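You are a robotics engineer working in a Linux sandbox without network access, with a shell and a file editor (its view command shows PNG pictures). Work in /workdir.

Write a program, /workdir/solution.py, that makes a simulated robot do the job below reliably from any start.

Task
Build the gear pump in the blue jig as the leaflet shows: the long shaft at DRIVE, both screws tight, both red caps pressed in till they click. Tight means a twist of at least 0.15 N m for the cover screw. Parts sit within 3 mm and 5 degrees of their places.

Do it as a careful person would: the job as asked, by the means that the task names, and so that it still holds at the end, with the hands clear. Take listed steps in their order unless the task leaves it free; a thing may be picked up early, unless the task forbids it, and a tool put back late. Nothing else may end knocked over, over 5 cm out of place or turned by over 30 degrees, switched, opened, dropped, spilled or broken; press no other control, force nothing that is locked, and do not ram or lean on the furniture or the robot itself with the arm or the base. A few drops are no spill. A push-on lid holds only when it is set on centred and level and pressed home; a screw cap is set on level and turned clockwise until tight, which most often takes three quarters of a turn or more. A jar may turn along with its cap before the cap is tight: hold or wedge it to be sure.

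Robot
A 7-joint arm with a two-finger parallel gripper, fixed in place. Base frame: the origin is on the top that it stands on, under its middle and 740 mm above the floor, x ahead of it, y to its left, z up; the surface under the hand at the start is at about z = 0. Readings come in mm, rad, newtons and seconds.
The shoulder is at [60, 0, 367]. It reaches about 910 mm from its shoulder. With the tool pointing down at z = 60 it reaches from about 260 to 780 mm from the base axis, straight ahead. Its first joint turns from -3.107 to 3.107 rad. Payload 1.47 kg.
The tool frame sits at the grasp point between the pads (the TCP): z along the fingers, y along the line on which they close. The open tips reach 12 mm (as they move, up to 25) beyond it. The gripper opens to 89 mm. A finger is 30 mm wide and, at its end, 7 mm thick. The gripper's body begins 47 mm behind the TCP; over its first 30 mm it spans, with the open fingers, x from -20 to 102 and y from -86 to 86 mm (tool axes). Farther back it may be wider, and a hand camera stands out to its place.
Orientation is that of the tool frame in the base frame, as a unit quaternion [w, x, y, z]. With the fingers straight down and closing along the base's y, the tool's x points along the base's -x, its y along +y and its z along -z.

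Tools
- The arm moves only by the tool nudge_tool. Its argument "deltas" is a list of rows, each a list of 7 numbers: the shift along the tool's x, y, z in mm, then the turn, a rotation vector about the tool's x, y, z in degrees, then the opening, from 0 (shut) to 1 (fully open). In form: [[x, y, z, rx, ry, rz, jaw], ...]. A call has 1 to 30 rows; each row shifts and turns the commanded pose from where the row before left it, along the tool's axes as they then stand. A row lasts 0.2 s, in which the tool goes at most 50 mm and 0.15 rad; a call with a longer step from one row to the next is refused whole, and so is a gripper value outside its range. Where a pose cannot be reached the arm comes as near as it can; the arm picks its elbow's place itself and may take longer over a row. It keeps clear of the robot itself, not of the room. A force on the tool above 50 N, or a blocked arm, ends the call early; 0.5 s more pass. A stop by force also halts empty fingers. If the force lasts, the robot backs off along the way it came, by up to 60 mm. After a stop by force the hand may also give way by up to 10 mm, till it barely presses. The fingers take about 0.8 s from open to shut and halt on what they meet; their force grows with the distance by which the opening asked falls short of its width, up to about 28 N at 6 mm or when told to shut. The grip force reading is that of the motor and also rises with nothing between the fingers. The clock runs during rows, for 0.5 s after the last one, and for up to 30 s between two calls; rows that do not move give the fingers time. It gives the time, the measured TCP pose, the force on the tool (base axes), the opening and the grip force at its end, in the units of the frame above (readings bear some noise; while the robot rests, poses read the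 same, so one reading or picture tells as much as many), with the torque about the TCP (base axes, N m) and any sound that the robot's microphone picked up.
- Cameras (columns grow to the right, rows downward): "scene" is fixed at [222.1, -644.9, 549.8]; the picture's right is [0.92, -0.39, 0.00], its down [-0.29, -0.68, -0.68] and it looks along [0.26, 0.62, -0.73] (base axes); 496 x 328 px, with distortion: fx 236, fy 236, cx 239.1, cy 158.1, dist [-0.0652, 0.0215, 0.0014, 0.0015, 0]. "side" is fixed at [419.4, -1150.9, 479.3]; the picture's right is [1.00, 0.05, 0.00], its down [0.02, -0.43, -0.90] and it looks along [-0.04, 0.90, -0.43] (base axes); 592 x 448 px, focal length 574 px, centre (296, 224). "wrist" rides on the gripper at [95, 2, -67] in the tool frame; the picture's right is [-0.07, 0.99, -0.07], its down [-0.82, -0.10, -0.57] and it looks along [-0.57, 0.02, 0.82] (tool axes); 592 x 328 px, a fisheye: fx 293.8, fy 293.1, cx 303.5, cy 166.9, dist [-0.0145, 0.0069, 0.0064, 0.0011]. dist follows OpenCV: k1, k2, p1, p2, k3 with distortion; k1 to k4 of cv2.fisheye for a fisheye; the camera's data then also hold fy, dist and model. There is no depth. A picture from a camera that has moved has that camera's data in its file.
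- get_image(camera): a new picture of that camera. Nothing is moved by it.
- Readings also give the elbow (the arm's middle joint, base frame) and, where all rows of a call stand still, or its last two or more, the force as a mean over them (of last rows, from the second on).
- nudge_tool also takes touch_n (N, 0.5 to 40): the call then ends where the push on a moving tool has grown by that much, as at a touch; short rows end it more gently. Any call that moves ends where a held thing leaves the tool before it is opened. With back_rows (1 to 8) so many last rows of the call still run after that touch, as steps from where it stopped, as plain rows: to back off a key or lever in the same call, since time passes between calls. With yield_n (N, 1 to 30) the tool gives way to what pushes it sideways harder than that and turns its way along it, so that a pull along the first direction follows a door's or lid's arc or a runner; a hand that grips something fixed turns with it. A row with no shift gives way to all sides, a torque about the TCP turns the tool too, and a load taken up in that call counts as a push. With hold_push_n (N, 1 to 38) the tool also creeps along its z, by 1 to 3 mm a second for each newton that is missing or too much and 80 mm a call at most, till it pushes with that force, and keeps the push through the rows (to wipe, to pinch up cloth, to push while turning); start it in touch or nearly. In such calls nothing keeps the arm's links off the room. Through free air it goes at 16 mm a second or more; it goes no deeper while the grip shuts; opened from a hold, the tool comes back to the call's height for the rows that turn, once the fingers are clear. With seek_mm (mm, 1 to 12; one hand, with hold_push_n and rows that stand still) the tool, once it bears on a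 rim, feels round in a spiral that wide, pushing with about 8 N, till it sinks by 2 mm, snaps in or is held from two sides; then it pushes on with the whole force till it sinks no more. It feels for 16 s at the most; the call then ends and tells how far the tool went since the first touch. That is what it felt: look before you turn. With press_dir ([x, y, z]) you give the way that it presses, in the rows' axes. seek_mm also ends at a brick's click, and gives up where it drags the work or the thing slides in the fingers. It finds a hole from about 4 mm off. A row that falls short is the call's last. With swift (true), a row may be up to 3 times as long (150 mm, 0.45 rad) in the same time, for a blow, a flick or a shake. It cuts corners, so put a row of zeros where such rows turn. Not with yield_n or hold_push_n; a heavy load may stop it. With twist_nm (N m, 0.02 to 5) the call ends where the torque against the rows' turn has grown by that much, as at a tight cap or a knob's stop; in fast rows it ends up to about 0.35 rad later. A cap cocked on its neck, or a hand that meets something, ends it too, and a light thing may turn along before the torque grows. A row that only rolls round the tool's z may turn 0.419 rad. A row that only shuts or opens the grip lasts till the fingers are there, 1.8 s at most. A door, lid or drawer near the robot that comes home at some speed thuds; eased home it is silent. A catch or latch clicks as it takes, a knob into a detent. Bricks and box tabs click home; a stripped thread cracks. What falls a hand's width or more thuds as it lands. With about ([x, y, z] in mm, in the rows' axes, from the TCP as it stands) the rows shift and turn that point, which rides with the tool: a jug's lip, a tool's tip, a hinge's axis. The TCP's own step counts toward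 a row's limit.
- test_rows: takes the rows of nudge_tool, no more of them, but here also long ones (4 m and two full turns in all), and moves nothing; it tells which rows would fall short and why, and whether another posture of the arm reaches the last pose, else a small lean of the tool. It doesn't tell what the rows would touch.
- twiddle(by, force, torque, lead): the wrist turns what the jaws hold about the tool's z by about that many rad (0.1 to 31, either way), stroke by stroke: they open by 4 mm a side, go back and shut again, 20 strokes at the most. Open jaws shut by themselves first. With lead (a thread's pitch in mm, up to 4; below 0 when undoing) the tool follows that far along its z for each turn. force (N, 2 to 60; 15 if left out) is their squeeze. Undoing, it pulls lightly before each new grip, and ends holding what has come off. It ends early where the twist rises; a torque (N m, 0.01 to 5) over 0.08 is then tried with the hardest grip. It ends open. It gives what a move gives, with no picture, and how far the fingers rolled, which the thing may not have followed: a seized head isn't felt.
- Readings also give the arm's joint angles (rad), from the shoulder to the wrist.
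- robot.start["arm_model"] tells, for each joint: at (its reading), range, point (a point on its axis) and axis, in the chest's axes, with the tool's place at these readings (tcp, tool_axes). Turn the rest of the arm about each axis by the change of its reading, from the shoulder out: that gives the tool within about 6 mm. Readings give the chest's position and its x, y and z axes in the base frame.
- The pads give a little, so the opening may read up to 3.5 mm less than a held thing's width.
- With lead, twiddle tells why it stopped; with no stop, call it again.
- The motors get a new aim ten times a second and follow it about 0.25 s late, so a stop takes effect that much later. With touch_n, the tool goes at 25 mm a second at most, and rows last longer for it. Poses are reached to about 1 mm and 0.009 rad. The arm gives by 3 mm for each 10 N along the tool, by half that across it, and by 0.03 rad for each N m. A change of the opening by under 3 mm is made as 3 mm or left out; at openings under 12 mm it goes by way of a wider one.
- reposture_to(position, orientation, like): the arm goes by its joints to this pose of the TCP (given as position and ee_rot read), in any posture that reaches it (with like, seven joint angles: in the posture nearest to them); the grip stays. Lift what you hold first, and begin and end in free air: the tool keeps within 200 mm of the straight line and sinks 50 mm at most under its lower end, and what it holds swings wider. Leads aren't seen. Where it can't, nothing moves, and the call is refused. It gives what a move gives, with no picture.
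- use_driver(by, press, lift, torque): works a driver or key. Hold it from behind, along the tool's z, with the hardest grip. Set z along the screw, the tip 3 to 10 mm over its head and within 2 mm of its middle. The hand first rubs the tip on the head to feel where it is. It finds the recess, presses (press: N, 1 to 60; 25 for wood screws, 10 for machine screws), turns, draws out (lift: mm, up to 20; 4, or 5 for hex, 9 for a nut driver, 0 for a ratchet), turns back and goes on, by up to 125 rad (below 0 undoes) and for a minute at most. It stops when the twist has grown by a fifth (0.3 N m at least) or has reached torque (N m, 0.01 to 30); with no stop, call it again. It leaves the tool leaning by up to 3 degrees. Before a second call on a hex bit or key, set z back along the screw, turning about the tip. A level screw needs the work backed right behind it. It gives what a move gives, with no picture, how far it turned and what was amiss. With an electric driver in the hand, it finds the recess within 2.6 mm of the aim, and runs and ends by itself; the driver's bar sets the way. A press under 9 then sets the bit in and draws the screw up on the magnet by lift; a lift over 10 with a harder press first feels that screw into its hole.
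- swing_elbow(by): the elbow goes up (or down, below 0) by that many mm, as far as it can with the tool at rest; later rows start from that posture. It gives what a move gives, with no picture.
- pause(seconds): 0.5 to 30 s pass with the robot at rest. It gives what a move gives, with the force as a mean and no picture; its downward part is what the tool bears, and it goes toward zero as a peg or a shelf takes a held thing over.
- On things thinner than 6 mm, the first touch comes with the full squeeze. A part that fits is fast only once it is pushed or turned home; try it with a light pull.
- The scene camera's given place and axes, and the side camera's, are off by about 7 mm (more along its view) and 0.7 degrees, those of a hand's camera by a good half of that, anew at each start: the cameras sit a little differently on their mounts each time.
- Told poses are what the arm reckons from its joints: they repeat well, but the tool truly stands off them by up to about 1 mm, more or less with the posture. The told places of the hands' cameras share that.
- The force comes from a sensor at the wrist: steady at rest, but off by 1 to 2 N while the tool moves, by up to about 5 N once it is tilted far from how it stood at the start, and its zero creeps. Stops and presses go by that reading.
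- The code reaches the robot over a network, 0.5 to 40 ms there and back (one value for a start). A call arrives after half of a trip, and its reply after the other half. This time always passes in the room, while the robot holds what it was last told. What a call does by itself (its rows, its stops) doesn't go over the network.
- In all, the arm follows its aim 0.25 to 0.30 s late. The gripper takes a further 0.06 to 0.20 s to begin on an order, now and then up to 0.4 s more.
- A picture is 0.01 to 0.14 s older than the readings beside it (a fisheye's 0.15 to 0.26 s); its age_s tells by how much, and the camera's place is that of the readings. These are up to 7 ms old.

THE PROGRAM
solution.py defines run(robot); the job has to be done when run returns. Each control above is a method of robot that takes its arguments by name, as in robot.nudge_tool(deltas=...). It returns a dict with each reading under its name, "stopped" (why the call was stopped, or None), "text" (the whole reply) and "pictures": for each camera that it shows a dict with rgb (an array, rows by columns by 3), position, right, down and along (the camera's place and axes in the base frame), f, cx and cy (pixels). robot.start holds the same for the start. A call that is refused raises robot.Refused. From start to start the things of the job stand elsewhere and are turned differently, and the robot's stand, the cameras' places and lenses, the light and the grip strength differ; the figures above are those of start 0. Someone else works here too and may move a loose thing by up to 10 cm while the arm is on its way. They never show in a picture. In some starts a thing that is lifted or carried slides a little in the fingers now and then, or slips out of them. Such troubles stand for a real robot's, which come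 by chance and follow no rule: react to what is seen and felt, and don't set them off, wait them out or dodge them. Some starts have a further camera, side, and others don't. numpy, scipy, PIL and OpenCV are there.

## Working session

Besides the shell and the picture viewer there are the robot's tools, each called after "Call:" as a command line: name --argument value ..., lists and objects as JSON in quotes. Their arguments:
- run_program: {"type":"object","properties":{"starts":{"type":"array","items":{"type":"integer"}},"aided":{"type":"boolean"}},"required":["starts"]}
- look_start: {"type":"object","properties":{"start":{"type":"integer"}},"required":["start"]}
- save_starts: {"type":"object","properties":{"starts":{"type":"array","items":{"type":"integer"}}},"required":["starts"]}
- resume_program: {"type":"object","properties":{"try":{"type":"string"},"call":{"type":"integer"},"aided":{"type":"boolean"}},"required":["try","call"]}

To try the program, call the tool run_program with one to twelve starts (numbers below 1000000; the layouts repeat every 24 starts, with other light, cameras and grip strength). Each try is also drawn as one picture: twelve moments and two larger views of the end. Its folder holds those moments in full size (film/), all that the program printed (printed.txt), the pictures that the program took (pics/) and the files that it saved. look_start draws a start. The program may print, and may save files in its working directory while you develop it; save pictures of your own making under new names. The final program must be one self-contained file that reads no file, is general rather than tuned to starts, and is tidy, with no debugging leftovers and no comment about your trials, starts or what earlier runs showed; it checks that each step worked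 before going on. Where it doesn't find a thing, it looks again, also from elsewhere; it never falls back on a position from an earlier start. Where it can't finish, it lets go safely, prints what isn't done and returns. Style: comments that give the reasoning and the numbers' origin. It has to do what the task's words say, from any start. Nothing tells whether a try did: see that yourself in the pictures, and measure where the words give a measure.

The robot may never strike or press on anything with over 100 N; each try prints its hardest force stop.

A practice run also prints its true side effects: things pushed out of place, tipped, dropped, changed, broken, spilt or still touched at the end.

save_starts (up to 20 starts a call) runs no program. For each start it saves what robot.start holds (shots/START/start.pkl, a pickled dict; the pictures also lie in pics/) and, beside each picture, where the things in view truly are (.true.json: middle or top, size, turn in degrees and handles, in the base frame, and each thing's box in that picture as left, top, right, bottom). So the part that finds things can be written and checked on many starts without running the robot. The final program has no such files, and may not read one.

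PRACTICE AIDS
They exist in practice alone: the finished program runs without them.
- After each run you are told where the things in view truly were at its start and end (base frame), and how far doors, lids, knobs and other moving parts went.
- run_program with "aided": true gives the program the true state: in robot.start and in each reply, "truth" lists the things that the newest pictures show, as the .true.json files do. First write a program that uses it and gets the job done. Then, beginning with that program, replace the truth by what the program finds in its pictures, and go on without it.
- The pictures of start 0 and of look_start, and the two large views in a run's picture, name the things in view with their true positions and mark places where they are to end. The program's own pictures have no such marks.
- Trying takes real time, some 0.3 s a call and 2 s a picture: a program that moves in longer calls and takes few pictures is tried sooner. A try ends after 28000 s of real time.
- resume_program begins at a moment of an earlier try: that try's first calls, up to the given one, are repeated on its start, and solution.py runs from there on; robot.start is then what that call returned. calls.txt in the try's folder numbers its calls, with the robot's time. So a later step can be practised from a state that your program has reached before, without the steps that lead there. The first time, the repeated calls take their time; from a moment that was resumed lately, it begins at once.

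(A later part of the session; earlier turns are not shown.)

```bash
cd /workdir && cat src/01_geometry.py src/02_parts.py
```

```text
"""Builds the gear pump in the blue jig, in the order of the leaflet.

The wrist camera finds the jig and is calibrated on it, then finds the parts by their colour and
outline. Each part is looked at again just before it is taken. Grips and paths are chosen against
a height map of the bench. Each step is checked by touch, by sound or by the wrist's torque.

Lengths are in mm, forces in N, angles in degrees (joint angles in rad). A pose is a 4 x 4 matrix
in the base frame; the helpers also take stacks of poses.
"""
import copy
import functools
import itertools
from collections import defaultdict, namedtuple

import cv2
import numpy as np
from scipy.optimize import least_squares
from scipy.spatial.transform import Rotation


class Setback(Exception):
    """One attempt went wrong; the step can be tried again after a new look."""


class NoWay(Setback):
    """The arm cannot get to a pose; it has not moved."""


class CannotFinish(Exception):
    """The job has to be left unfinished."""


# ---------------------------------------------------------------------------------------------
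# Geometry
# ---------------------------------------------------------------------------------------------

def shift(x, y, z):
    offset = np.stack(np.broadcast_arrays(x, y, z), -1)
    pose = np.tile(np.eye(4), offset.shape[:-1] + (1, 1))
    pose[..., :3, 3] = offset
    return pose


def spin(axis, degrees):
    angle = np.radians(np.asarray(degrees, float))
    i, j = {"x": (1, 2), "y": (2, 0), "z": (0, 1)}[axis]
    pose = np.tile(np.eye(4), angle.shape + (1, 1))
    pose[..., i, i] = pose[..., j, j] = np.cos(angle)
    pose[..., j, i], pose[..., i, j] = np.sin(angle), -np.sin(angle)
    return pose


def rigid(position, rotation):
    pose = shift(*position)
    pose[:3, :3] = rotation
    return pose


def twist(values):
    """The pose for a shift and a rotation vector (degrees), given as six numbers."""
    return rigid(values[:3], Rotation.from_rotvec(np.radians(values[3:6])).as_matrix())


def untwist(pose):
    return np.r_[pose[:3, 3], np.degrees(Rotation.from_matrix(pose[:3, :3]).as_rotvec())]


inverse = np.linalg.inv


def between(start, goal, count):
    """The poses that cut the straight way from one to the other into so many steps."""
    motion = untwist(inverse(start) @ goal)
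    return start @ np.array([twist(motion * k / count) for k in range(count + 1)])


def place(pose, points):
    return np.asarray(points, float) @ np.swapaxes(pose[..., :3, :3], -1, -2) + pose[..., None, :3, 3]


def point(pose, x=0.0, y=0.0, z=0.0):
    return (pose @ np.array([x, y, z, 1.0]))[..., :3]


def raised(pose, height):
    return shift(0, 0, height) @ pose


def facing(heading, lean=0.0):
    """Tool axes. The camera looks toward the heading; a lean above 0 swings the fingers that way."""
    return spin("z", heading) @ spin("y", 180 - np.asarray(lean, float))


def bearing(vector):
    return np.degrees(np.arctan2(vector[..., 1], vector[..., 0]))


def heading_of(pose):
    """The heading of a tool pose, or the yaw of a part: both keep their y axis level."""
    return bearing(pose[..., :3, 1]) - 90


def tilt_of(pose):
    return np.degrees(np.arccos(np.clip(pose[..., 2, 2], -1, 1)))


def wrap(degrees, period=360):
    return (degrees + period / 2) % period - period / 2


def unit(vectors):
    return vectors / (np.linalg.norm(vectors, axis=-1, keepdims=True) + 1e-9)


def combinations(*axes):
    """All combinations of the given values, as one flat array for each axis."""
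    return [grid.ravel() for grid in np.meshgrid(*[np.asarray(a, float) for a in axes], indexing="ij")]


def block(xs, ys, zs, spacing):
    axes = [np.linspace(a, b, int(np.ceil(abs(b - a) / spacing)) + 1) for a, b in (xs, ys, zs)]
    return np.stack(combinations(*axes), -1)


def circle(x, y, z, radius, count=24):
    angle = np.arange(count) * 2 * np.pi / count
    return np.c_[x + radius * np.cos(angle), y + radius * np.sin(angle), np.full(count, float(z))]


def rectangle(x0, x1, y0, y1, z=0.0):
    return np.array([[x0, y0, z], [x1, y0, z], [x1, y1, z], [x0, y1, z]], float)


def loop(points):
    """An edge is a list of short pieces, each a row of its middle and its span. This one is closed."""
    return np.c_[points, (np.roll(points, -1, 0) - np.roll(points, 1, 0)) / 2]


def stretch(start, end, spacing=2.5):
    """A straight edge."""
    start, end = np.asarray(start, float), np.asarray(end, float)
    count = max(2, int(np.linalg.norm(end - start) / spacing))
    points = start + (np.arange(count)[:, None] + 0.5) / count * (end - start)
    return np.c_[points, np.tile((end - start) / count, (count, 1))]


def sides(corners, inset, spacing):
    """The edges of a polygon, without its corners."""
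    pairs = zip(corners, np.roll(corners, -1, 0))
    return np.vstack([stretch(a + inset * unit(b - a), b - inset * unit(b - a), spacing) for a, b in pairs])


# ---------------------------------------------------------------------------------------------
# The kinds of part
# ---------------------------------------------------------------------------------------------
# All sizes of the parts, the jig and the racks were measured in calibrated wrist pictures and with
# the jaws. A part's frame sits in the middle of its underside as it stands in the pump. For an eye
# given in that frame, a kind tells its edges and its swatches: points of a known material.

def from_above(eye):
    return unit(eye)[2] > 0.68


class Slab:
    """End plate, housing or cover: 92 x 54 with rounded corners. Rings are (x, y, z, radius)."""
    rests = (0,)
    reversible = False
    DOWEL_HOLES = ((-33, -16), (33, 16))
    SCREW_HOLES = ((33, -16), (-33, 16))
    OUTLINE = np.vstack([circle(x, y, 0, 9.5, 16)[np.arange(4 * k, 4 * k + 5) % 16]
                         for k, (x, y) in enumerate([(36.5, 17.5), (-36.5, 17.5), (-36.5, -17.5), (36.5, -17.5)])])

    def __init__(self, name, material, top, rings, period):
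        self.name, self.material, self.length, self.period = name, material, top, period
        self.skin = np.vstack([self.OUTLINE, self.OUTLINE + [0, 0, top], block((-36, 36), (-27, 27), (0, 0), 9)])
        rims = [sides(rectangle(-46, 46, -27, 27, top - 0.5), 9, 4)]
        rims += [loop(circle(x, y, top - 0.4, 5.4, 12)) for x, y in self.DOWEL_HOLES]
        rims += [loop(circle(x, y, top - 0.4, 4.6, 12)) for x, y in self.SCREW_HOLES]
        for x, y, z, radius in rings:
            rim = loop(circle(x, y, z - 0.4, radius, int(2.2 * radius)))
            rims.append(rim[rim[:, 0] * x >= 0])        # the housing's two bores run into each other
        self.rims = np.vstack(rims)
        self.bosses = [circle(*ring) for ring in rings if ring[2] > top]
        self.marks = {material: np.vstack([rectangle(-20, 20, -22, 22, top), circle(0, 0, top, 38, 2)])}

    def edges(self, eye, held=False):
        return self.rims

    def swatches(self, eye):
        return self.marks

    def yaws(self, tilt):
        return np.arange(0, self.period, 4.0)

    def resting(self, tilt):
        return np.eye(4)

    def obstacles(self, pose):
        return [place(pose, points) for points in [self.skin] + self.bosses]


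class Turned:
    """A part made of round sections, each given as (from z, to z, radius)."""
    period = 360

    def __init__(self, name, material, sections, rests, reversible=False, bore=0):
        self.name, self.material, self.sections = name, material, np.array(sections, float)
        self.rests, self.reversible, self.bore = rests, reversible, bore
        self.length = self.sections[-1, 1]
        self.skin = np.vstack([circle(0, 0, z, radius, 12) for low, high, radius in sections for z in (low, high)])

    def edges(self, eye, held=False):
        above = from_above(eye) and not held
        rows = np.vstack([rows for section in self.sections for rows in self.section_edges(eye, above, *section)])
        # On a plain part only the outline shows, where the line of sight misses the part both before
        # and behind. Teeth and metal end faces also stand out against the part itself.
        steps = np.arange(1, 45, 1.2)
        if self.material in ("red", "black") or not (above or isinstance(self, Gear)):
            steps = np.r_[steps, -steps]
        rows = rows[~self.contains(rows[:, None, :3] + steps[:, None] * unit(eye - rows[:, :3])[:, None]).any(1)]
        if self.bore and above:
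            rows = np.vstack([rows, loop(circle(0, 0, self.length, self.bore, 16))])
        return rows

    def contains(self, points):
        z, out = points[..., 2], np.hypot(points[..., 0], points[..., 1])
        radius = self.sections[np.searchsorted(self.sections[:-1, 1], z), 2]
        near_step = np.abs(z[..., None] - self.sections[:-1, 1]).min(-1, initial=1) < 0.2
        return (z > 0.2) & (z < self.length - 0.2) & (out < np.where(near_step, self.sections[0, 2], radius) - 0.7)

    def section_edges(self, eye, above, low, high, radius):
        rows = [loop(circle(0, 0, z, radius - 0.5, 16)) for z in (low, high)]       # the rims are chamfered
        aside = np.hypot(*eye[:2])
        if aside > 3 * radius:
            for side in (-1, 1):
                tangent = spin("z", bearing(eye) + side * np.degrees(np.arccos(radius / aside)))
                rows.append(stretch(point(tangent, radius, 0, low + 0.5), point(tangent, radius, 0, high - 0.5),
                                    2 * np.linalg.norm(eye) / aside))
        return rows

    def swatches(self, eye):
        if from_above(eye):
            return {self.material: circle(0, 0, self.length, (self.bore + self.sections[-1, 2]) / 2, 8)}
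        return {self.material: np.c_[np.zeros((8, 2)), np.linspace(2.5, self.length - 2.5, 8)]}

    def yaws(self, tilt):
        """Steps in which the ends move by about 3 mm."""
        if tilt % 180 == 0:
            return np.zeros(1)
        return np.arange(0, 180 if self.reversible and tilt == 90 else 360, 360 / round(self.length))

    def resting(self, tilt):
        """The pose at that tilt with the middle over the origin and the lowest point at z = 0."""
        pose = spin("y", tilt) @ shift(0, 0, -self.length / 2)
        return raised(pose, -place(pose, self.skin)[:, 2].min())

    def obstacles(self, pose):
        return list(place(pose, self.skin).reshape(len(self.sections), -1, 3))


class Gear(Turned):
    """Ten teeth, from radius 9.4 to 15, on a 12 mm shaft."""
    period = 36
    FACE = 29.6
    TOOTH = np.array([[9.4, -1.4, 0], [12, -1.7, 0], [14.8, -0.7, 0], [14.8, 0.7, 0], [12, 1.7, 0], [9.4, 1.4, 0]])

    def __init__(self, name, length, rests, reversible):
        super().__init__(name, "steel", [(0, 12, 6), (12, self.FACE, 15), (self.FACE, length, 6)], rests, reversible)
        self.corners = place(spin("z", np.arange(0, 360, self.period)), self.TOOTH).reshape(-1, 3)
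        self.spans = np.roll(self.corners, -1, 0) - self.corners

    def contains(self, points):
        out = np.hypot(points[..., 0], points[..., 1])
        aside = out * np.abs(np.sin(np.radians(wrap(bearing(points), self.period))))
        return super().contains(points) & ((out < 9.2) | (aside < np.interp(out, [9.4, 12, 14.8], [1.1, 1.4, 0.5])))

    def section_edges(self, eye, above, low, high, radius):
        # From above, the shaft's end is the clearest mark, and what lies under the teeth is in the dark.
        if high != self.FACE:
            weight = 1 if not above else 2 if high > self.FACE else 0
            return super().section_edges(eye, above, low, high, radius) * weight
        rows = [np.c_[self.corners + self.spans / 2 + [0, 0, z], self.spans] for z in ([high] if above else [low, high])]
        lit = np.cross(self.spans, eye - self.corners)[:, 2] < 0
        ridges = [] if above else self.corners[lit != np.roll(lit, 1)]
        return rows + [stretch(corner + [0, 0, low], corner + [0, 0, high], 4) for corner in ridges
                       if np.linalg.norm(corner) > 11]

    def resting(self, tilt):
        """A lying gear rests on two teeth, wherever its shaft ends."""
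        pose = super().resting(tilt) @ spin("z", self.period / 2)
        if abs(tilt) < 20:
            return pose
        return raised(pose, -place(pose @ shift(0, 0, self.sections[1, :2]), self.corners)[..., 2].min())

    def yaws(self, tilt):
        return super().yaws(tilt) if tilt else np.arange(0, self.period, 6.0)


class Key(Turned):
    """The hex key: a shaft, a neck and, along its y, a 72 x 18 x 18 handle with all its edges bevelled."""
    period = 180
    HANDLE = 107        # the height of the handle's middle
    CORNERS = np.vstack([np.stack(combinations(*3 * [(-1, 1)]), -1) * half
                         for half in ((9, 30.7, 3.7), (3.7, 36, 3.7), (3.7, 30.7, 9))]) + [0, 0, HANDLE]

    def __init__(self):
        super().__init__("hex key", "yellow", [(0, 88, 3.1), (88, 98, 7), (98, 116, 9)], rests=(87,))
        self.skin = np.vstack([self.skin[:48], self.CORNERS])

    def edges(self, eye, held=False):
        """The handle's outline and the end of the shaft."""
        rays = (self.CORNERS - eye) @ np.linalg.svd([eye - [0, 0, self.HANDLE]])[2].T
        hull = cv2.convexHull((rays[:, 1:] / rays[:, :1]).astype(np.float32), returnPoints=False)
        end, _, *flanks = self.section_edges(eye, False, 0, 44, self.sections[0, 2])
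        return np.vstack([sides(self.CORNERS[hull.ravel()], 0.5, 2.5), end] + flanks)

    def swatches(self, eye):
        return {self.material: block((0, 0), (-30, 30), (self.HANDLE, self.HANDLE), 8)}

    def yaws(self, tilt):
        return super().yaws(tilt) if tilt else np.arange(0, self.period, 5.0)


DRIVE_X = -12.5         # where the drive shaft stands; the idler's is opposite
PORTS = ((0, -17.4), (0, 17.4))
BOSS_TOP = 17.6         # the shaft seal and the disc over the idler stand this high on the cover

END_PLATE = Slab("end plate", "grey", 18, [(x, 0, 18, 9.4) for x in (DRIVE_X, -DRIVE_X)], period=180)
HOUSING = Slab("housing", "green", 18, [(x, 0, 18, 15.7) for x in (DRIVE_X, -DRIVE_X)], period=180)
COVER = Slab("cover", "grey", 16, [(DRIVE_X, 0, BOSS_TOP, 8.9), (DRIVE_X, 0, BOSS_TOP, 6.2), (-DRIVE_X, 0, BOSS_TOP, 8.2)]
             + [(x, y, 16, 5.6) for x, y in PORTS], period=360)
COVER.marks["brass"] = circle(DRIVE_X, 0, BOSS_TOP, 7.6, 8)     # the seal tells the cover's way round

# The rests are the tilts at which a part lies still: on an end, on a flank or on two rims.
BUSH = Turned("bush", "brass", [(0, 14, 9)], rests=(0, 90), reversible=True, bore=6.2)
DOWEL = Turned("dowel", "bright", [(0, 42, 5)], rests=(0, 90), reversible=True)
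DRIVE_GEAR = Gear("drive gear", 67.6, rests=(0, 90, 103, 115), reversible=False)
IDLER_GEAR = Gear("idler gear", 41.6, rests=(0, 54, 90), reversible=True)
SCREW = Turned("screw", "black", [(0, 40, 3.9), (40, 48, 6.5)], rests=(85.5,))
CAP = Turned("cap", "red", [(0, 8, 5.1), (8, 20, 8)], rests=(0, 90, 180))
KEY = Key()
```

```bash
cd /workdir && cat src/03_robot.py
```

```text
# ---------------------------------------------------------------------------------------------
# The robot's shape and the room around it
# ---------------------------------------------------------------------------------------------

def tip_reach(opening):
    """How far the fingertips stand beyond the TCP: they swing on 55 mm links, from 12 to 25 mm."""
    return np.sqrt(55 ** 2 - (np.asarray(opening) / 2 - 9.5) ** 2) - 30


def both_sides(*blocks):
    points = np.vstack(blocks)
    return np.vstack([points, points * [1, -1, 1]])


def finger_points(opening):
    """The fingers in the tool frame: 30 wide, 7 thick at the end and 13 from 14 mm up."""
    inner, tip = opening / 2, tip_reach(opening)
    return both_sides(block((-15, 15), (inner, inner + 7), (tip - 7, tip), 4),
                      block((-15, 15), (inner, inner + 13), (tip - 35, tip - 14), 7))


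# Gripper body, connector box, camera with its bracket, and wrist, as measured in side pictures.
HAND_BODY = np.vstack([block((-27, 27), (-50, 50), (-47, -75), 14),
                       block((-37, 37), (-52, 52), (-90, -150), 18),
                       block((-55, -30), (-20, 20), (-85, -125), 13),
                       block((75, 110), (-18, 18), (-62, -105), 12),
                       block((40, 70), (-10, 10), (-95, -135), 15)]
                      + [circle(0, 0, z, 47, 14) for z in range(-165, -290, -20)])
WRIST_LENGTH = 247      # from the TCP back to the level of the sixth joint (arm_model)
WRIST_REACH = 712       # that point's reach from the shoulder, less 10 mm to keep the elbow bent


def body_points(opening):
    inner, tip = opening / 2, tip_reach(opening)
    return np.vstack([HAND_BODY,
                      both_sides(block((-18, 18), (inner + 2, inner + 18), (tip - 52, tip - 38), 12),
                                 block((-15, 15), (inner + 18, inner + 44), (-65, tip - 58), 14))])


class Chain:
    """Kinematics of the arm, from robot.start["arm_model"]. Works on stacks of postures."""

    def __init__(self, start, tool):
        model = start["arm_model"]
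        chest = rigid(start["chest position"], np.array(start["chest axes"]).T)
        self.rest = np.array(model["at"])
        self.low, self.high = np.array(model["range"]).T
        self.points = place(chest, model["point"])
        self.axes = unit(np.array(model["axis"]) @ chest[:3, :3].T)
        self.skews = [np.cross(np.eye(3), axis) for axis in self.axes]
        self.tool = tool
        self.shoulder = self.points[0]

    def forward(self, postures):
        """The tool's pose, and a point and the axis of each joint."""
        angles = np.atleast_2d(postures) - self.rest
        pose = np.tile(np.eye(4), (len(angles), 1, 1))
        points, axes = [], []
        for angle, centre, axis, skew in zip(angles.T, self.points, self.axes, self.skews):
            points.append(point(pose, *centre))
            axes.append(pose[:, :3, :3] @ axis)
            step = np.tile(np.eye(4), (len(angles), 1, 1))
            angle = angle[:, None, None]
            step[:, :3, :3] += np.sin(angle) * skew + (1 - np.cos(angle)) * (skew @ skew)
            step[:, :3, 3] = centre - step[:, :3, :3] @ centre
            pose = pose @ step
        return pose @ self.tool, np.stack(points, 1), np.stack(axes, 1)

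    def follow(self, goals, postures, rounds=25):
        """Damped least squares from the given postures. Also tells which ones got there."""
        postures = np.array(np.atleast_2d(postures), float)
        scale = 300     # mm that count as much as one rad
        for left in range(rounds, 0, -1):
            pose, points, axes = self.forward(postures)
            turn = goals[..., :3, :3] @ np.swapaxes(pose[:, :3, :3], 1, 2)
            error = np.c_[(goals[..., :3, 3] - pose[:, :3, 3]) / scale,
                          Rotation.from_matrix(turn).as_rotvec()][..., None]
            columns = np.concatenate([np.cross(axes, pose[:, None, :3, 3] - points) / scale, axes], 2)
            jacobian = np.swapaxes(columns, 1, 2)
            # The spare joint keeps the elbow up; the last rounds only close the error.
            drift = np.zeros(postures.shape + (1,))
            drift[:, 2, 0] = -0.3 * postures[:, 2] * (left > 10)
            gain = columns @ inverse(jacobian @ columns + 1e-3 * np.eye(6))
            step = (gain @ (error - jacobian @ drift) + drift)[..., 0]
            step *= np.minimum(1, 0.4 / (np.abs(step).max(1, keepdims=True) + 1e-9))
            postures = np.clip(postures + step, self.low + 0.08, self.high - 0.08)
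        return postures, np.linalg.norm(error[..., 0], axis=1) * scale < 1

    def solve(self, goal):
        """Postures that reach the goal, the plainest first."""
        base = np.radians(bearing(point(goal, z=-WRIST_LENGTH) - self.shoulder))
        seeds = [[base, 0.3, 0, 1.8, forearm, 1.2, roll] for forearm in (-1, 0, 1) for roll in (-2, 0, 2)]
        postures, there = self.follow(goal, seeds, 40)
        postures = postures[there & (np.abs(postures[:, 2]) < 0.6)]
        return postures[np.argsort(np.abs(postures[:, [2, 4, 6]]) @ [1, 0.3, 0.1])]

    def forearm_points(self, postures):
        """The underside of the wrist and the forearm, a tube of 58 mm radius."""
        joints = self.forward(postures)[1]
        share = np.linspace(0, 1, 7)[:, None]
        centres = np.concatenate([joints[:, 5:6] + share * (joints[:, 3:4] - joints[:, 5:6]),
                                  (joints[:, 5:6] + joints[:, 6:7]) / 2], 1)
        bowl = np.vstack([circle(0, 0, -10, 57, 8), circle(0, 0, -45, 37, 8), [[0, 0, -58]]])
        return (centres[:, :, None] + bowl).reshape(len(joints), -1, 3)


# The robot's own stand, as measured in pictures: a plate that overhangs its round foot from 70 mm
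# up, a post on it and the arm's first link.
STAND_PLATE = rectangle(-140, 139, -131, 220, 102)
STAND = [STAND_PLATE, circle(0, 0, 103, 120), circle(-105, 175, 900, 50), circle(60, 0, 420, 70)]


class HeightMap:
    """Everything on the bench stands on it, so one height for each square millimetre will do.

    An obstacle is a set of points: their hull in plan, as high as the highest of them. A pose that
    clears the map can also be reached and left straight from above, unless a height is given below
    which things may go in under the stand's plate.
    """
    CORNER = np.array([-500, -1100])
    SIZE = (2200, 1700)

    def __init__(self, table, obstacles, under=-np.inf):
        self.table, self.under = table, under
        self.obstacles = sorted(obstacles, key=lambda points: points[:, 2].max())
        self.heights = np.array([table] + [points[:, 2].max() for points in self.obstacles])
        self.layers = {}

    def layer(self, margin):
        """The number of the height in each cell, with every obstacle grown sideways by the margin."""
        if margin not in self.layers:
            self.layers[margin] = np.zeros(self.SIZE, np.uint8)
            rim = circle(0, 0, 0, max(margin - 0.5, 0), 12)[:, :2]      # drawing adds half a cell
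            for number, points in enumerate(self.obstacles, 1):
                grown = (points[:, None, :2] + rim - self.CORNER).reshape(-1, 2)
                hull = cv2.convexHull(np.round(grown * 16).astype(np.int32))
                cv2.fillConvexPoly(self.layers[margin], hull, number, shift=4)
        return self.layers[margin]

    def above(self, points, margin):
        cells = np.round(points[..., :2] - self.CORNER).astype(np.int32)
        rows, columns = cells[..., 1].clip(0, self.SIZE[0] - 1), cells[..., 0].clip(0, self.SIZE[1] - 1)
        heights = self.heights[self.layer(margin)[rows, columns]]
        sheltered = (heights == STAND_PLATE[0, 2]) & (points[..., 2] < self.under)
        return points[..., 2] - np.where(sheltered, self.table, heights)

    def headroom(self, points, margin):
        return self.above(points, margin).min(-1)

    def hides(self, points, eye):
        """Which points cannot be seen from the eye."""
        rays = points[..., None, :] + np.arange(3, 130, 4)[:, None] * unit(eye - points)[..., None, :]
        return self.headroom(rays, 0) < 0


# ---------------------------------------------------------------------------------------------
# Moving the arm
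# ---------------------------------------------------------------------------------------------

class Arm:
    """The robot's controls, in terms of poses."""
    MARGIN = 12         # kept all round on the way from place to place

    def __init__(self, robot):
        self.robot = robot
        self.sounds = ""
        self.take(robot.start)
        self.chain = Chain(robot.start, self.pose)
        self.opening = self.width       # the opening last asked for
        self.load = np.zeros((0, 3))    # points of the held part, in the tool frame
        self.favour = 0                 # the hand's preferred turn; it changes so that no attempt repeats a failed one

    def take(self, reply):
        w, x, y, z = reply["ee_rot"]
        self.pose = rigid(reply["position"], Rotation.from_quat([x, y, z, w]).as_matrix())
        self.posture = np.array(reply["joint angles"])
        self.force = np.array(reply["contact_force"])
        self.torque = np.array(reply["wrist_torque"])
        self.width = reply["width"]
        self.stopped = reply.get("stopped") or ""
        self.sounds += " ".join(line for line in reply.get("text", "").splitlines() if line.startswith("heard"))

    @property
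    def height(self):
        return self.pose[2, 3]

    def heard_click(self):
        return "snap" in self.sounds or "click" in self.sounds

    def row(self, motion=(0, 0, 0, 0, 0, 0), opening=None):
        opening = self.opening if opening is None else opening
        jaw = min(1.0, (opening + 0.5) / 89.3) if opening > 0 else 0.0   # from the width readings
        return [float(value) for value in motion] + [float(jaw)]

    def run(self, rows, **options):
        """Runs the rows, 30 to a call. Returns why they were stopped, or ""."""
        for first in range(0, len(rows), 30):
            self.take(self.robot.nudge_tool(deltas=rows[first:first + 30], **options))
            self.check_load()
            if self.stopped:
                break
        return self.stopped

    def check_load(self):
        if len(self.load) and ("left the tool" in self.stopped or self.width < 3):
            self.load = self.load[:0]
            raise Setback("the part slipped out of the fingers")

    def rows_through(self, poses):
        return [self.row(untwist(inverse(a) @ b)) for a, b in zip(poses, poses[1:])]

    def line(self, start, goal, step):
        """Rows for a straight move; 8 degrees a row is just under the 0.15 rad allowed."""
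        motion = untwist(inverse(start) @ goal)
        count = int(max(1, np.ceil(np.linalg.norm(motion[:3]) / step), np.ceil(np.linalg.norm(motion[3:]) / 8)))
        return self.rows_through(between(start, goal, count))

    def move(self, *goals, step=40, **options):
        """Straight lines through the goals. A still row at each lets the lagging arm catch up."""
        rows = []
        for start, goal in zip((self.pose,) + goals, goals):
            rows += self.line(start, goal, step) + [self.row()]
        return self.run(rows, **options)

    def glide(self, *goals):
        """Through the goals without a halt."""
        self.run([row for start, goal in zip((self.pose,) + goals, goals) for row in self.line(start, goal, 40)]
                 + [self.row()])

    def settle(self, goal):
        """Takes out what a move fell short by. Steps under 0.4 mm are lost in the joints."""
        for _ in range(2):
            error = untwist(inverse(self.pose) @ goal)
            if np.linalg.norm(point(goal)[:2] - point(self.pose)[:2]) > 0.4 or np.abs(error[3:]).max() > 0.5:
                self.move(goal)

    def feel(self, goal, step=2.5, force=3):
        """Creeps toward the goal and tells whether something was touched on the way.

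        3 N is above the 1 to 2 N by which the reading is off in motion.
        """
        return bool(self.move(goal, step=step, touch_n=force))

    def give(self, force):
        """How the tool shifts and turns (base axes) under a force.

        The stated 3 mm for 10 N along the tool and half that across, plus the joints' own give;
        their stiffness (N m per rad) is fitted to pose readings under load.
        """
        pose, points, axes = (values[0] for values in self.chain.forward(self.posture))
        levers = np.cross(axes, point(pose) - points)
        angles = levers @ force / 1000 / [1700, 1450, 700, 580, 1300, 1900, 800]
        along = self.pose[:3, 2]
        return np.array([angles @ levers + 0.15 * (force + along * (along @ force)), np.degrees(angles @ axes)])

    def press(self, force, floor, until=lambda: False):
        """Pushes straight down, harder step by step, till the tool is at the floor or sinks no more.

        Left to itself the arm would give sideways and cock the part, so that is made up for.
        Returns the tool's lowest height.
        """
        start, sunk = self.pose, 1
        for _ in range(16):
            if self.height < floor or until() or (self.force[2] > force - 2.5 and sunk < 0.3):
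                break
            drift = [(point(start) - point(self.pose)) * [1, 1, 0], untwist(start @ inverse(self.pose))[3:]]
            before = self.height
            self.ease(0.7 * np.array(drift) - self.give([0, 0, min(self.force[2] + 8, force)] - self.force))
            sunk = before - self.height
            if self.stopped:
                break
        lowest = self.height
        if self.force[2] > 5:
            self.ease(self.give(self.force))
        return lowest

    def ease(self, motion):
        half = self.row((motion @ self.pose[:3, :3]).ravel() / 2)
        self.run([half, half, self.row()])

    def jaws(self, opening):
        self.opening = opening
        if opening > 0:
            self.load = self.load[:0]
        self.run([self.row()])

    def headroom(self, room, poses, opening):
        """The least height of the hand and its load over what lies within the margin."""
        points = np.vstack([finger_points(opening), body_points(opening), self.load])
        return room.headroom(place(poses, points), self.MARGIN)

    def within_reach(self, poses):
        return np.linalg.norm(point(poses, z=-WRIST_LENGTH) - self.chain.shoulder, axis=-1) < WRIST_REACH

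    def posture_for(self, room, goal, lift=0):
        """A posture that reaches the goal clear of the room, or None.

        For a plan, the hand must also be able to rise by the lift, with 0.2 rad to spare in each joint.
        The last joint is let off: a level hand with its camera on top always brings it near its end.
        """
        if not self.within_reach(goal):
            return None
        for posture in self.chain.solve(goal)[:3]:
            if room.headroom(self.chain.forearm_points(posture), 0)[0] > (10 if lift else 5):
                both, there = self.chain.follow(raised(goal, np.array([0, lift])), [posture, posture], 12)
                spare = np.minimum(both - self.chain.low, self.chain.high - both)
                if not lift or (there.all() and (spare > 6 * [0.2] + [0.1 if goal[2, 2] > -0.75 else 0.2]).all()):
                    return posture
        return None

    def route(self, room, goal, posture, opening):
        """The lowest way that clears the room: up, across by the joints, and down.

        Returns the poses of the way up, those of the way across, and the posture at its end.
        """
        ends = np.stack([self.pose, goal])
        start, end = ends = raised(ends, np.maximum(0, self.MARGIN - self.headroom(room, ends, opening)))
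        for level in np.arange(ends[:, 2, 3].min(), 560, 15):
            tops = raised(ends, np.maximum(0, level - ends[:, 2, 3]))
            both, there = self.chain.follow(tops, [self.posture, posture], 12)
            postures = np.linspace(*both, 41)
            across = self.chain.forward(postures)[0]
            # Where a joint runs out on the way up, the hand comes as near as it can.
            across[[0, -1]] = np.where(there[:, None, None], tops, across[[0, -1]])
            way = np.concatenate([between(start, across[0], 5), across, between(across[-1], end, 5)])
            if (self.headroom(room, way, opening).min() > self.MARGIN - 2
                    and room.headroom(self.chain.forearm_points(postures[1:]), 0).min() > 3):
                return (start, across[0]), across, both[1]
        raise NoWay("no clear way was found for the arm")

    def travel(self, room, goal, opening=None):
        """Goes to a goal in free air; on the way the jaws take the opening, if one is given."""
        posture = self.posture_for(room, goal)
        if posture is None:
            raise NoWay("the arm cannot reach the pose")
        up, across, last = self.route(room, goal, posture, max(self.width, opening or 0))
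        if up[-1][2, 3] > self.height + 1:
            self.glide(*up)
        over = across[-1]
        if np.abs(last - self.posture).max() < 0.6:
            # Over so short a way the straight line is as good as the joints' own.
            self.opening = self.opening if opening is None else opening
            self.move(over, goal)
        else:
            x, y, z, w = Rotation.from_matrix(over[:3, :3]).as_quat().tolist()
            try:
                self.take(self.robot.reposture_to(position=point(over).tolist(),
                                                  orientation=[w, x, y, z], like=last.tolist()))
                self.check_load()
            except self.robot.Refused:
                self.glide(*across[4::4])
            if not self.stopped:
                self.opening = self.opening if opening is None else opening
                self.move(goal)
        if np.abs(untwist(inverse(self.pose) @ goal)).max() > 4:
            raise Setback(f"the arm did not get to its pose ({self.stopped})")
```

```bash
cd /workdir && cat src/06_bench.py src/07_looking.py; cat rl.py
```

```text
# ---------------------------------------------------------------------------------------------
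# What is known about the bench
# ---------------------------------------------------------------------------------------------

# The plainest come first: what has been recognised is blanked for the rest. The two gears can be
# taken for each other, so they are decided together.
SEARCH_ORDER = [(KEY,), (COVER,), (HOUSING,), (END_PLATE,), (CAP,), (BUSH,), (SCREW,), (DRIVE_GEAR, IDLER_GEAR),
                (DOWEL,)]


def grown(corners, margin):
    return corners + margin * sum(unit(corners - np.roll(corners, way, 0)) for way in (-1, 1))


class Part:
    def __init__(self, kind):
        self.kind = kind
        self.seen = None        # its last Sighting, while it lies loose
        self.seat = None        # its pose in the pump's frame, once it is in the pump
        self.where = None       # where its middle was last seen, put down or lost
        self.tries = 0
        self.doubted = False


class Bench:
    def __init__(self, jig, leaflet):
        self.jig = self.pump = jig
        self.leaflet = leaflet
        kinds = [END_PLATE, HOUSING, COVER, DRIVE_GEAR, IDLER_GEAR] + 2 * [BUSH, DOWEL, SCREW, CAP] + [KEY]
        self.parts = [Part(kind) for kind in kinds]
        self.key = self.parts[-1]

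    @property
    def top(self):
        """A frame on the bench top, under the jig."""
        return raised(self.jig, -JIG_THICKNESS)

    def frame_of(self, kind):
        """The frame in which such a part's seat is given."""
        return self.jig if kind is KEY else self.pump

    def fixtures(self):
        return [place(self.jig, corners) for corners in [JIG_OUTLINE, *JIG_STOPS, *RACKS, KEY_HOLDER]]

    def ledges(self):
        """Level tops onto which a part may fall, each as a frame and its half sizes."""
        tops = [(self.jig, corners) for corners in [JIG_OUTLINE, *RACKS, KEY_HOLDER]]
        slab = self.top_slab()
        if slab:
            tops.append((self.pump @ slab.seat, Slab.OUTLINE + [0, 0, slab.kind.length]))
        return [(frame @ shift(*corners.mean(0)), *(np.ptp(corners, axis=0)[:2] / 2 + 30)) for frame, corners in tops]

    def holes(self, kind):
        """Where such a part may stand in a hole, each as its spot and the height of the hole's mouth."""
        holes = [(self.jig, hole) for hole in RACK_HOLES.get(kind, [])]
        if kind is CAP and self.top_slab() and self.top_slab().kind is COVER:
            taken = [part.seat[1, 3] for part in self.parts if part.kind is CAP and part.seat is not None]
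            holes += [(self.pump, (x, y, 45.3, 52)) for x, y in PORTS if not np.isclose(y, taken).any()]
        return [(frame @ shift(x, y, bottom), frame[2, 3] + top) for frame, (x, y, bottom, top) in holes]

    def part_obstacles(self, parts):
        return [points for part in parts if part.seen or part.seat is not None
                for points in part.kind.obstacles(part.seen.pose if part.seen else self.pump @ part.seat)]

    def room(self, without=None):
        # The leaflet is a flight of steps up its slope; its prop reaches 195 mm back.
        leaflet = [place(self.leaflet, rectangle(-214, 214, y, 195, min(268, (y + 9) * np.tan(np.radians(62)))))
                   for y in range(-3, 140, 6)]
        parts = self.part_obstacles([part for part in self.parts if part is not without])
        if not (without and without.kind is KEY):       # the key is tall, so its place is shunned even unseen
            parts.append(place(self.jig, KEY_HANDLE))
        return HeightMap(self.top[2, 3], STAND + self.fixtures() + leaflet + parts)

    def prepare(self, view):
        """Blanks the leaflet, whose drawings look like parts, and learns the colours."""
        view.blank(place(self.leaflet, LEAFLET * 1.03 - [0, 4, 0]))
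        points = place(self.top, block((-330, 480), (-215, 260), (0.5, 0.5), 10))
        view.learn_materials(points[self.room().above(points, 8) > 0])
        return view

    def top_slab(self):
        return max((part for part in self.parts if part.seat is not None and isinstance(part.kind, Slab)),
                   key=lambda part: part.seat[2, 3], default=None)

    def find_pump(self, views):
        """The pump can shift by a millimetre in the jig. Tells whether its top was made out."""
        slab = self.top_slab()
        seen = Sighting(views, slab.kind, self.pump @ slab.seat, reaches=(6, 3, 1.5))
        pump = seen.fitted @ inverse(slab.seat)
        found = seen.quality > 0.4 and np.abs(untwist(inverse(self.jig) @ pump)).max() < 4
        if found:
            self.pump = raised(pump, self.jig[2, 3] - pump[2, 3])
        return found

    def recognise(self, views, parts, frame, half_x, half_y):
        """Looks for these loose parts in a patch of the bench. Those that are not there count as lost."""
        for part in parts:
            part.seen = None
        views, rest = ([view.copy() for view in views] for _ in range(2))
        for view, corners in itertools.product(rest, self.fixtures()):
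            for drop in np.arange(0, corners[0, 2] - frame[2, 3] - 0.5, 3):
                view.blank(grown(corners, 1.5) - [0, 0, drop])
        plan = Plan(rest, frame, half_x, half_y)
        for kinds in SEARCH_ORDER:
            wanted = [part for part in parts if part.kind in kinds]
            if not wanted:
                continue
            for view, points in itertools.product(rest, self.part_obstacles(self.parts)):
                if points[:, 2].max() > frame[2, 3] + 1:
                    view.cover(np.maximum(points, [-np.inf, -np.inf, frame[2, 3]]), 2)
            for view, points in itertools.product(views, self.part_obstacles([self.key])):
                view.cover(points, 2)       # it may hide what stands in the racks
            options = {kind: self.sightings(kind, views, plan) for kind in {part.kind for part in wanted}}
            choices = [choice for choice in itertools.product(*[options[part.kind] + [None] for part in wanted])
                       if not any(a and b and a.overlaps(b) for a, b in itertools.combinations(choice, 2))]
            best = max(choices, key=lambda choice: sum(seen.evidence for seen in choice if seen))
            for part, seen in zip(wanted, best):
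                part.seen, part.where = seen, seen.middle if seen else part.where

    def sightings(self, kind, views, plan):
        """Whatever looks like this kind of part, on the bench top or in its rack."""
        x, y = np.meshgrid(plan.xs, plan.ys)
        free = self.room().above(place(plan.frame, np.stack([x, y, 0 * x + 1], -1)), 2) > 0
        guesses = [(False, spot, tilt, -np.inf) for tilt in kind.rests for spot in plan.search(kind, tilt, free, 3)]
        for spot, mouth in self.holes(kind):
            if (np.abs(point(inverse(plan.frame) @ spot)[:2]) < [plan.xs[-1], plan.ys[-1]]).all():
                guesses += [(True, spot @ spin("z", yaw), 0, mouth) for yaw in kind.yaws(0)[::2]]
        found = []
        for racked, spot, tilt, floor in guesses:
            middle = point(spot @ kind.resting(tilt), z=kind.length / 2)
            near = [view.tinted(kind.material) for view in nearest_views(views if racked else plan.views, middle)]
            if near:
                # The key leans in its holder, by up to 5 mm at the handle.
                found.append(Sighting(near, kind, spot, tilt, floor, (12, 7) * (kind is KEY) + (4, 2.5, 1.5)))
                found[-1].evidence += racked        # a chance match is far less likely in one given hole
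        return [seen for seen in found if seen.evidence > 1.3
                and not any(part.seen and part.seen.overlaps(seen) for part in self.parts)]


# ---------------------------------------------------------------------------------------------
# Looking around
# ---------------------------------------------------------------------------------------------

class Eye:
    """Takes the wrist camera to where it can see, and keeps the bench up to date."""

    def __init__(self, arm):
        self.arm = arm
        self.mount = np.eye(4)
        self.bench = None
        self.shut_view = View(arm.robot.start["pictures"]["wrist"])     # the last one with shut jaws
        self.camera = inverse(arm.pose) @ self.shut_view.told

    def picture(self):
        self.arm.run([self.arm.row()])      # a picture is up to 0.26 s old, so the arm must have been still
        picture = self.arm.robot.get_image(camera="wrist")["pictures"]["wrist"]
        view = View(picture, self.mount, (self.arm.pose, self.arm.width))
        if self.arm.width < 1:
            self.shut_view = view.copy()
        return self.bench.prepare(view) if self.bench else view

    def aims(self, target, distance, turn=0, lean=-15, roll=0, angle=22):
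        """Tool poses that show the target, and how far each is from the one asked for.

        The turn counts from the heading toward the shoulder, which keeps the last joint mid-range.
        The target is seen at that angle from the tool's z; the fingertips come into view at 46.
        """
        turns, leans, rolls, extra = combinations(range(-180, 180, 30), range(-24, 37, 12), (-15, 0, 15),
                                                  (0, 25, 50, 80, 120, 170))
        ray = point(spin("y", -angle), z=1)
        poses = (shift(*target) @ facing(bearing(self.arm.chain.shoulder - target) + turn + turns)
                 @ spin("x", roll + rolls) @ spin("y", -lean - leans)
                 @ shift(*(-point(self.camera) - ray * (distance + extra)[:, None]).T))
        return poses, np.abs(turns) / 40 + np.abs(leans) / 9 + np.abs(rolls) / 9 + extra / 30

    def visit(self, room, poses, costs):
        """A picture from the cheapest of the poses that the arm can take, or None."""
        order = np.argsort(costs)
        order = order[np.isfinite(costs[order]) & self.arm.within_reach(poses[order])]
        for k in order[:600]:
            if self.arm.headroom(room, poses[k], 0) > Arm.MARGIN and self.arm.posture_for(room, poses[k]) is not None:
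                try:
                    self.arm.travel(room, poses[k], 0)
                    return self.picture()
                except NoWay:
                    continue
        return None

    def look(self, room, target, *aim):
        return self.visit(room, *self.aims(target, *aim))

    def find_jig(self):
        """The jig's rough pose, and a picture of it from high above."""
        unknown = HeightMap(268, STAND)     # so far, anything may be as tall as the leaflet
        patches = [patch for picture in self.arm.robot.start["pictures"].values() for patch in blue_patches(View(picture))]
        targets = [point(pose) for _, pose in sorted(patches, key=lambda patch: patch[0])[:3]]
        targets += [point(spin("z", angle), 450) for angle in (0, -45, 45, -90, 90)]
        for target in targets:
            view = self.look(unknown, target, 400, 0, -20)
            for misfit, pose in blue_patches(view) if view else []:
                marks = [mark_yellowness(view, pose @ spin("z", yaw)) for yaw in (0, 180)]
                if misfit < 0.45 and abs(marks[0] - marks[1]) > 0.4:
                    return pose @ spin("z", 180 * np.argmax(marks)), view
        raise CannotFinish("the jig was not found")

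    def set_up(self):
        """Finds the jig, the leaflet and the parts."""
        self.bench, self.mount = None, np.eye(4)
        jig, view = self.find_jig()
        views = [view]
        for x in (0, 200, -200):
            views += filter(None, [self.look(HeightMap(268, STAND), point(jig, x, 130), 420, 0, -25)])
            leaflet, score = find_leaflet(views, raised(jig, -JIG_THICKNESS))
            if score > 0.3:
                break
        else:
            raise CannotFinish("the leaflet was not found, so the arm cannot keep clear of it")
        # The jig's height is still open by a centimetre, and no part stands higher than 68 mm.
        room = HeightMap(80, Bench(raised(jig, 8), leaflet @ shift(0, -15, 8)).room().obstacles)
        aims = ((210, 100, -10, 0, 24), (230, 40, -32, 0, 16), (210, 0, -15, 12, 22), (210, -40, 8, 0, 26),
                (210, -110, -15, 0, 20))
        close = list(filter(None, [self.look(room, point(jig), *aim) for aim in aims]))
        jig = self.calibrate(close, JigModel([]), raised(jig, np.array([-7, 0, 7])), (20, 14, 10))
        self.bench = Bench(jig, self.place_leaflet(views + close, jig))
        # The jig alone leaves its yaw open by a degree. The racks, seen from all over the bench, settle it.
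        swept = self.sweep(*self.area, 0)
        jig = self.calibrate(close + swept, JigModel(RACKS), [jig], ())
        self.bench = Bench(jig, self.place_leaflet(views + close, jig))
        self.bench.recognise(swept, self.bench.parts, *self.area)

    def calibrate(self, views, model, guesses, reaches):
        """Returns the jig's pose and notes the camera's mount."""
        fits = [fit_edges(views, model, np.r_[point(jig), heading_of(jig), untwist(self.mount)],
                          [20, 20, 10, 5, 4, 4, 4, 0.6, 0.6, 0.6], reaches + (7, 4, 3, 2, 1.5)) for jig in guesses]
        values, share = max(fits, key=lambda fit: fit[1])
        if share < 0.65:        # a true fit finds nine tenths of the edges, a false one about half
            raise Setback("the pictures of the jig do not agree")
        self.mount = twist(values[4:])
        return model.poses(values, views[0])[0]

    def place_leaflet(self, views, jig):
        for view in views:
            view.pose = view.told @ self.mount
        return find_leaflet(views, raised(jig, -JIG_THICKNESS))[0]

    @property
    def area(self):
        """The patch of the bench that is searched for parts: its frame and its half sizes."""
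        return self.bench.top @ shift(70, 0, 0), 420, 290

    def shown(self, room, cameras, cells):
        """Which cells of the bench each camera pose would show steeply, with room for a whole part."""
        clear = cv2.erode(self.shut_view.clear, np.ones((45, 45)))
        shown = np.zeros((len(cameras), len(cells)), bool)
        for good, camera in zip(shown, cameras):
            rays = point(camera) - cells
            good[:] = (unit(rays)[:, 2] > 0.83) & (np.linalg.norm(rays, axis=1) < 400)
            good[good] = View.sample(clear, self.shut_view.project(cells[good], camera), cv2.INTER_NEAREST) > 0
            good[good] = ~room.hides(cells[good], point(camera))
        return shown

    def sweep(self, frame, half_x, half_y, turn):
        """Pictures of a patch of the bench, each from where it adds the most that has not been seen."""
        room = self.bench.room()
        safe = HeightMap(room.table + 70, room.obstacles)       # parts may stand anywhere
        cells = place(frame, block((-half_x + 25, half_x - 25), (-half_y + 25, half_y - 25), (8, 8), 22))
        cells = cells[room.above(cells, 5) > 0]
        poses, costs = [], []
        for target in place(frame, block((-half_x + 70, half_x - 70), (-half_y + 70, half_y - 70), (0, 0), 70)):
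            turns, leans = combinations(range(-180, 180, 45), (-28, -14, 0))
            hands = facing(bearing(self.arm.chain.shoulder - target) + turn + turns, leans)
            poses.append(shift(*target) @ hands @ shift(*-point(self.camera) - point(spin("y", -28), z=285)))
            costs.append(np.abs(turns) / 300)
        poses, costs = np.concatenate(poses), np.concatenate(costs)
        shown = self.shown(room, poses @ self.camera, cells)
        views, unseen = [], np.ones(len(cells), bool)
        for _ in range(16):
            gains = shown[:, unseen].sum(1)
            way = np.linalg.norm(point(poses) - point(self.arm.pose), axis=1) / 500
            view = self.visit(safe, poses, np.where(gains > 3, costs + way - np.log(gains + 1), np.inf))
            if view is None:
                break
            views.append(view)
            unseen &= ~self.shown(room, (self.arm.pose @ self.camera)[None], cells)[0]
        return views

    def loose_parts(self):
        return [part for part in self.bench.parts if part.seat is None]

    def survey(self, turn):
        """Finds all the loose parts anew."""
        self.bench.recognise(self.sweep(*self.area, turn), self.loose_parts(), *self.area)

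    def lost_parts(self):
        return [part for part in self.loose_parts() if not part.seen]

    def search_near(self, centre):
        """Looks for lost parts round a point: on the bench top, and on whatever they may have fallen onto."""
        bench, half = self.bench, 170
        frame = shift(*centre[:2], bench.top[2, 3])
        views = self.sweep(frame, half, half, 0)
        for patch in [(frame, half, half)] + bench.ledges() if views else []:
            bench.recognise(views, self.lost_parts(), *patch)
        for part in self.lost_parts():
            if part.where is not None and np.linalg.norm((part.where - centre)[:2]) < 60:
                part.where = None

    def find(self, kind):
        """A loose part of this kind, just seen from close by, as are its neighbours."""
        bench, turns = self.bench, [0, 70, -70]
        holes = [point(spot, z=kind.length / 2) for spot, _ in bench.holes(kind)]
        parts = [part for part in self.loose_parts() if part.kind is kind]
        for _ in range(14):
            known = [part for part in parts if part.where is not None]
            if not known:
                if holes:
                    parts[0].where = holes.pop()
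                elif turns:
                    self.survey(turns.pop(0))
                continue
            # Of two alike, one that stands is the easier to take, unless it has already given trouble.
            target = min(known, key=lambda part: part.tries // 3 + 0.5 * bool(part.seen and part.seen.tilt > 20)
                         + np.linalg.norm(part.where - point(self.arm.pose)) / 3000)
            target.tries += 1
            centre = target.where
            near = [part for part in self.loose_parts()
                    if part.where is not None and np.linalg.norm((part.where - centre)[:2]) < 60]
            views = self.close_views(centre + [0, 0, 5], bench.room(target))
            level = target.seen.spot[2, 3] if target.seen and target.seen.floor == -np.inf else bench.top[2, 3]
            bench.recognise(views, near, shift(*centre[:2], level), 100, 100)
            found = [part for part in near if part.kind is kind and part.seen and np.linalg.norm(part.where - centre) < 25]
            if any(not part.seen for part in near):
                self.search_near(centre)
            if found:
                return min(found, key=lambda part: np.linalg.norm(part.where - centre))
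        raise CannotFinish(f"no {kind.name} was found")

    def inspect(self, part):
        """Looks down on the pump, notes how it now lies and tells whether the part shows in its seat."""
        bench, slab = self.bench, self.bench.top_slab()
        top = point(bench.pump @ slab.seat, z=slab.kind.length)
        turn = np.clip(wrap(heading_of(self.arm.pose) - bearing(self.arm.chain.shoulder - top)), -60, 60)
        view = self.look(bench.room(), top, 165, turn, -18)
        if not view:
            raise Setback("the camera cannot get over the pump")
        if not bench.find_pump([view]):
            if part is slab:
                return False
            raise Setback("the pump cannot be made out")
        if part is slab or part.kind in (DOWEL, SCREW):     # those two are better felt than seen
            return True
        spots = bench.pump @ shift(*point(part.seat)) @ spin("z", part.kind.yaws(0))
        seen = max((Sighting([view.tinted(part.kind.material)], part.kind, spot, 0, top[2] - 2, (2, 1.5)) for spot in spots),
                   key=lambda seen: seen.quality)
        part.seat = shift(*point(part.seat)) @ spin("z", heading_of(inverse(bench.pump) @ seen.pose))
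        return seen.quality > 0.25

    def close_views(self, target, room):
        """Two pictures from close by, some 35 degrees apart, so that heights show too."""
        views, turn = [], self.arm.favour
        for roll in (-17, 17):
            poses, costs = self.aims(target, 175, turn, -15, roll)
            eyes = point(poses @ self.camera)
            costs += 5 * room.hides(target + circle(0, 0, 2, 9, 6), eyes[:, None]).mean(1)
            for view in views:
                apart = np.degrees(np.arccos(np.clip(unit(eyes - target) @ unit(view.eye - target), -1, 1)))
                costs += np.maximum(0, 28 - apart) / 4
            views += filter(None, [self.visit(self.bench.room(), poses, costs)])
            turn = heading_of(self.arm.pose) - bearing(self.arm.chain.shoulder - target)
        if not views:
            raise Setback("the camera cannot get near enough")
        return views


from ds import *
import sys,time
KINDS={k.name:k for k in NAMES.values()}
def pics(run):
    f=open(glob.glob('/workdir/runs/%s/pics.pkl'%run)[0],'rb'); out={}
    while True:
        try: d=pickle.load(f)
        except Exception: break
        out[d['n']]=d
    return out
def bench(d):
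    b=d['bench']; B=Bench(b['jig'],b['leaflet']); B.pump=b['pump']
    for p,(n,s,seat) in zip(B.parts,b['parts']):
        p.seat=seat
        if s:
            p.seen=Sighting.__new__(Sighting); p.seen.kind=p.kind; p.seen.pose,p.seen.spot,p.seen.tilt,p.seen.floor=s; p.where=p.seen.middle
    return B
def view(d,B=None):
    P=dict(d['P'],rgb=cv2.imdecode(d['P']['png'],1)); v=View(P,d['mount'],(d['T'],d['w']))
    return (B or bench(d)).prepare(v) if d['bench'] else v
def job_at(run,d):
    class R: pass
    r=R(); r.start=pickle.load(open(glob.glob('/workdir/runs/%s/start.pkl'%run)[0],'rb')); job=Job(r)
    job.eye.bench=bench(d); job.eye.mount=d['mount']; job.arm.pose=d['T']; job.arm.posture=d['q']; job.arm.width=d['w']; return job
def overlay(d,k=1):
    v=view(d); im=cv2.resize(gam(v.picture['rgb']),None,fx=k,fy=k,interpolation=cv2.INTER_CUBIC)
    if d['bench']:
        B=bench(d); L=[(p.kind,p.seen.pose if p.seen else B.pump@p.seat) for p in B.parts if p.seen or (p.seat is not None and (p is B.top_slab() or p.seat[2,3]+p.kind.length>=B.top_slab().seat[2,3]+17))]
        if d['held']: L.append((KINDS[d['held'][0]],d['T']@inverse(d['held'][1][1])))
        for kind,pose in L:
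            e=kind.edges(point(inverse(pose),*v.eye)); px=v.project(place(pose,e[:,:3]))
            for p,s in zip((px+.5)*k-.5,v.shows(px)): cv2.circle(im,tuple(np.round(p*16).astype(int).tolist()),7,(0,255,255) if s else (255,0,255),-1,cv2.LINE_AA,4)
    cv2.putText(im,str(d['n']),(2,14),0,.5,(255,255,0),1); return im
if __name__=='__main__':
    D=pics(sys.argv[1]); ns=[int(n) for n in sys.argv[2:]]
    sheet([overlay(D[n],2 if len(ns)==1 else 1) for n in ns],min(2,len(ns)))
```

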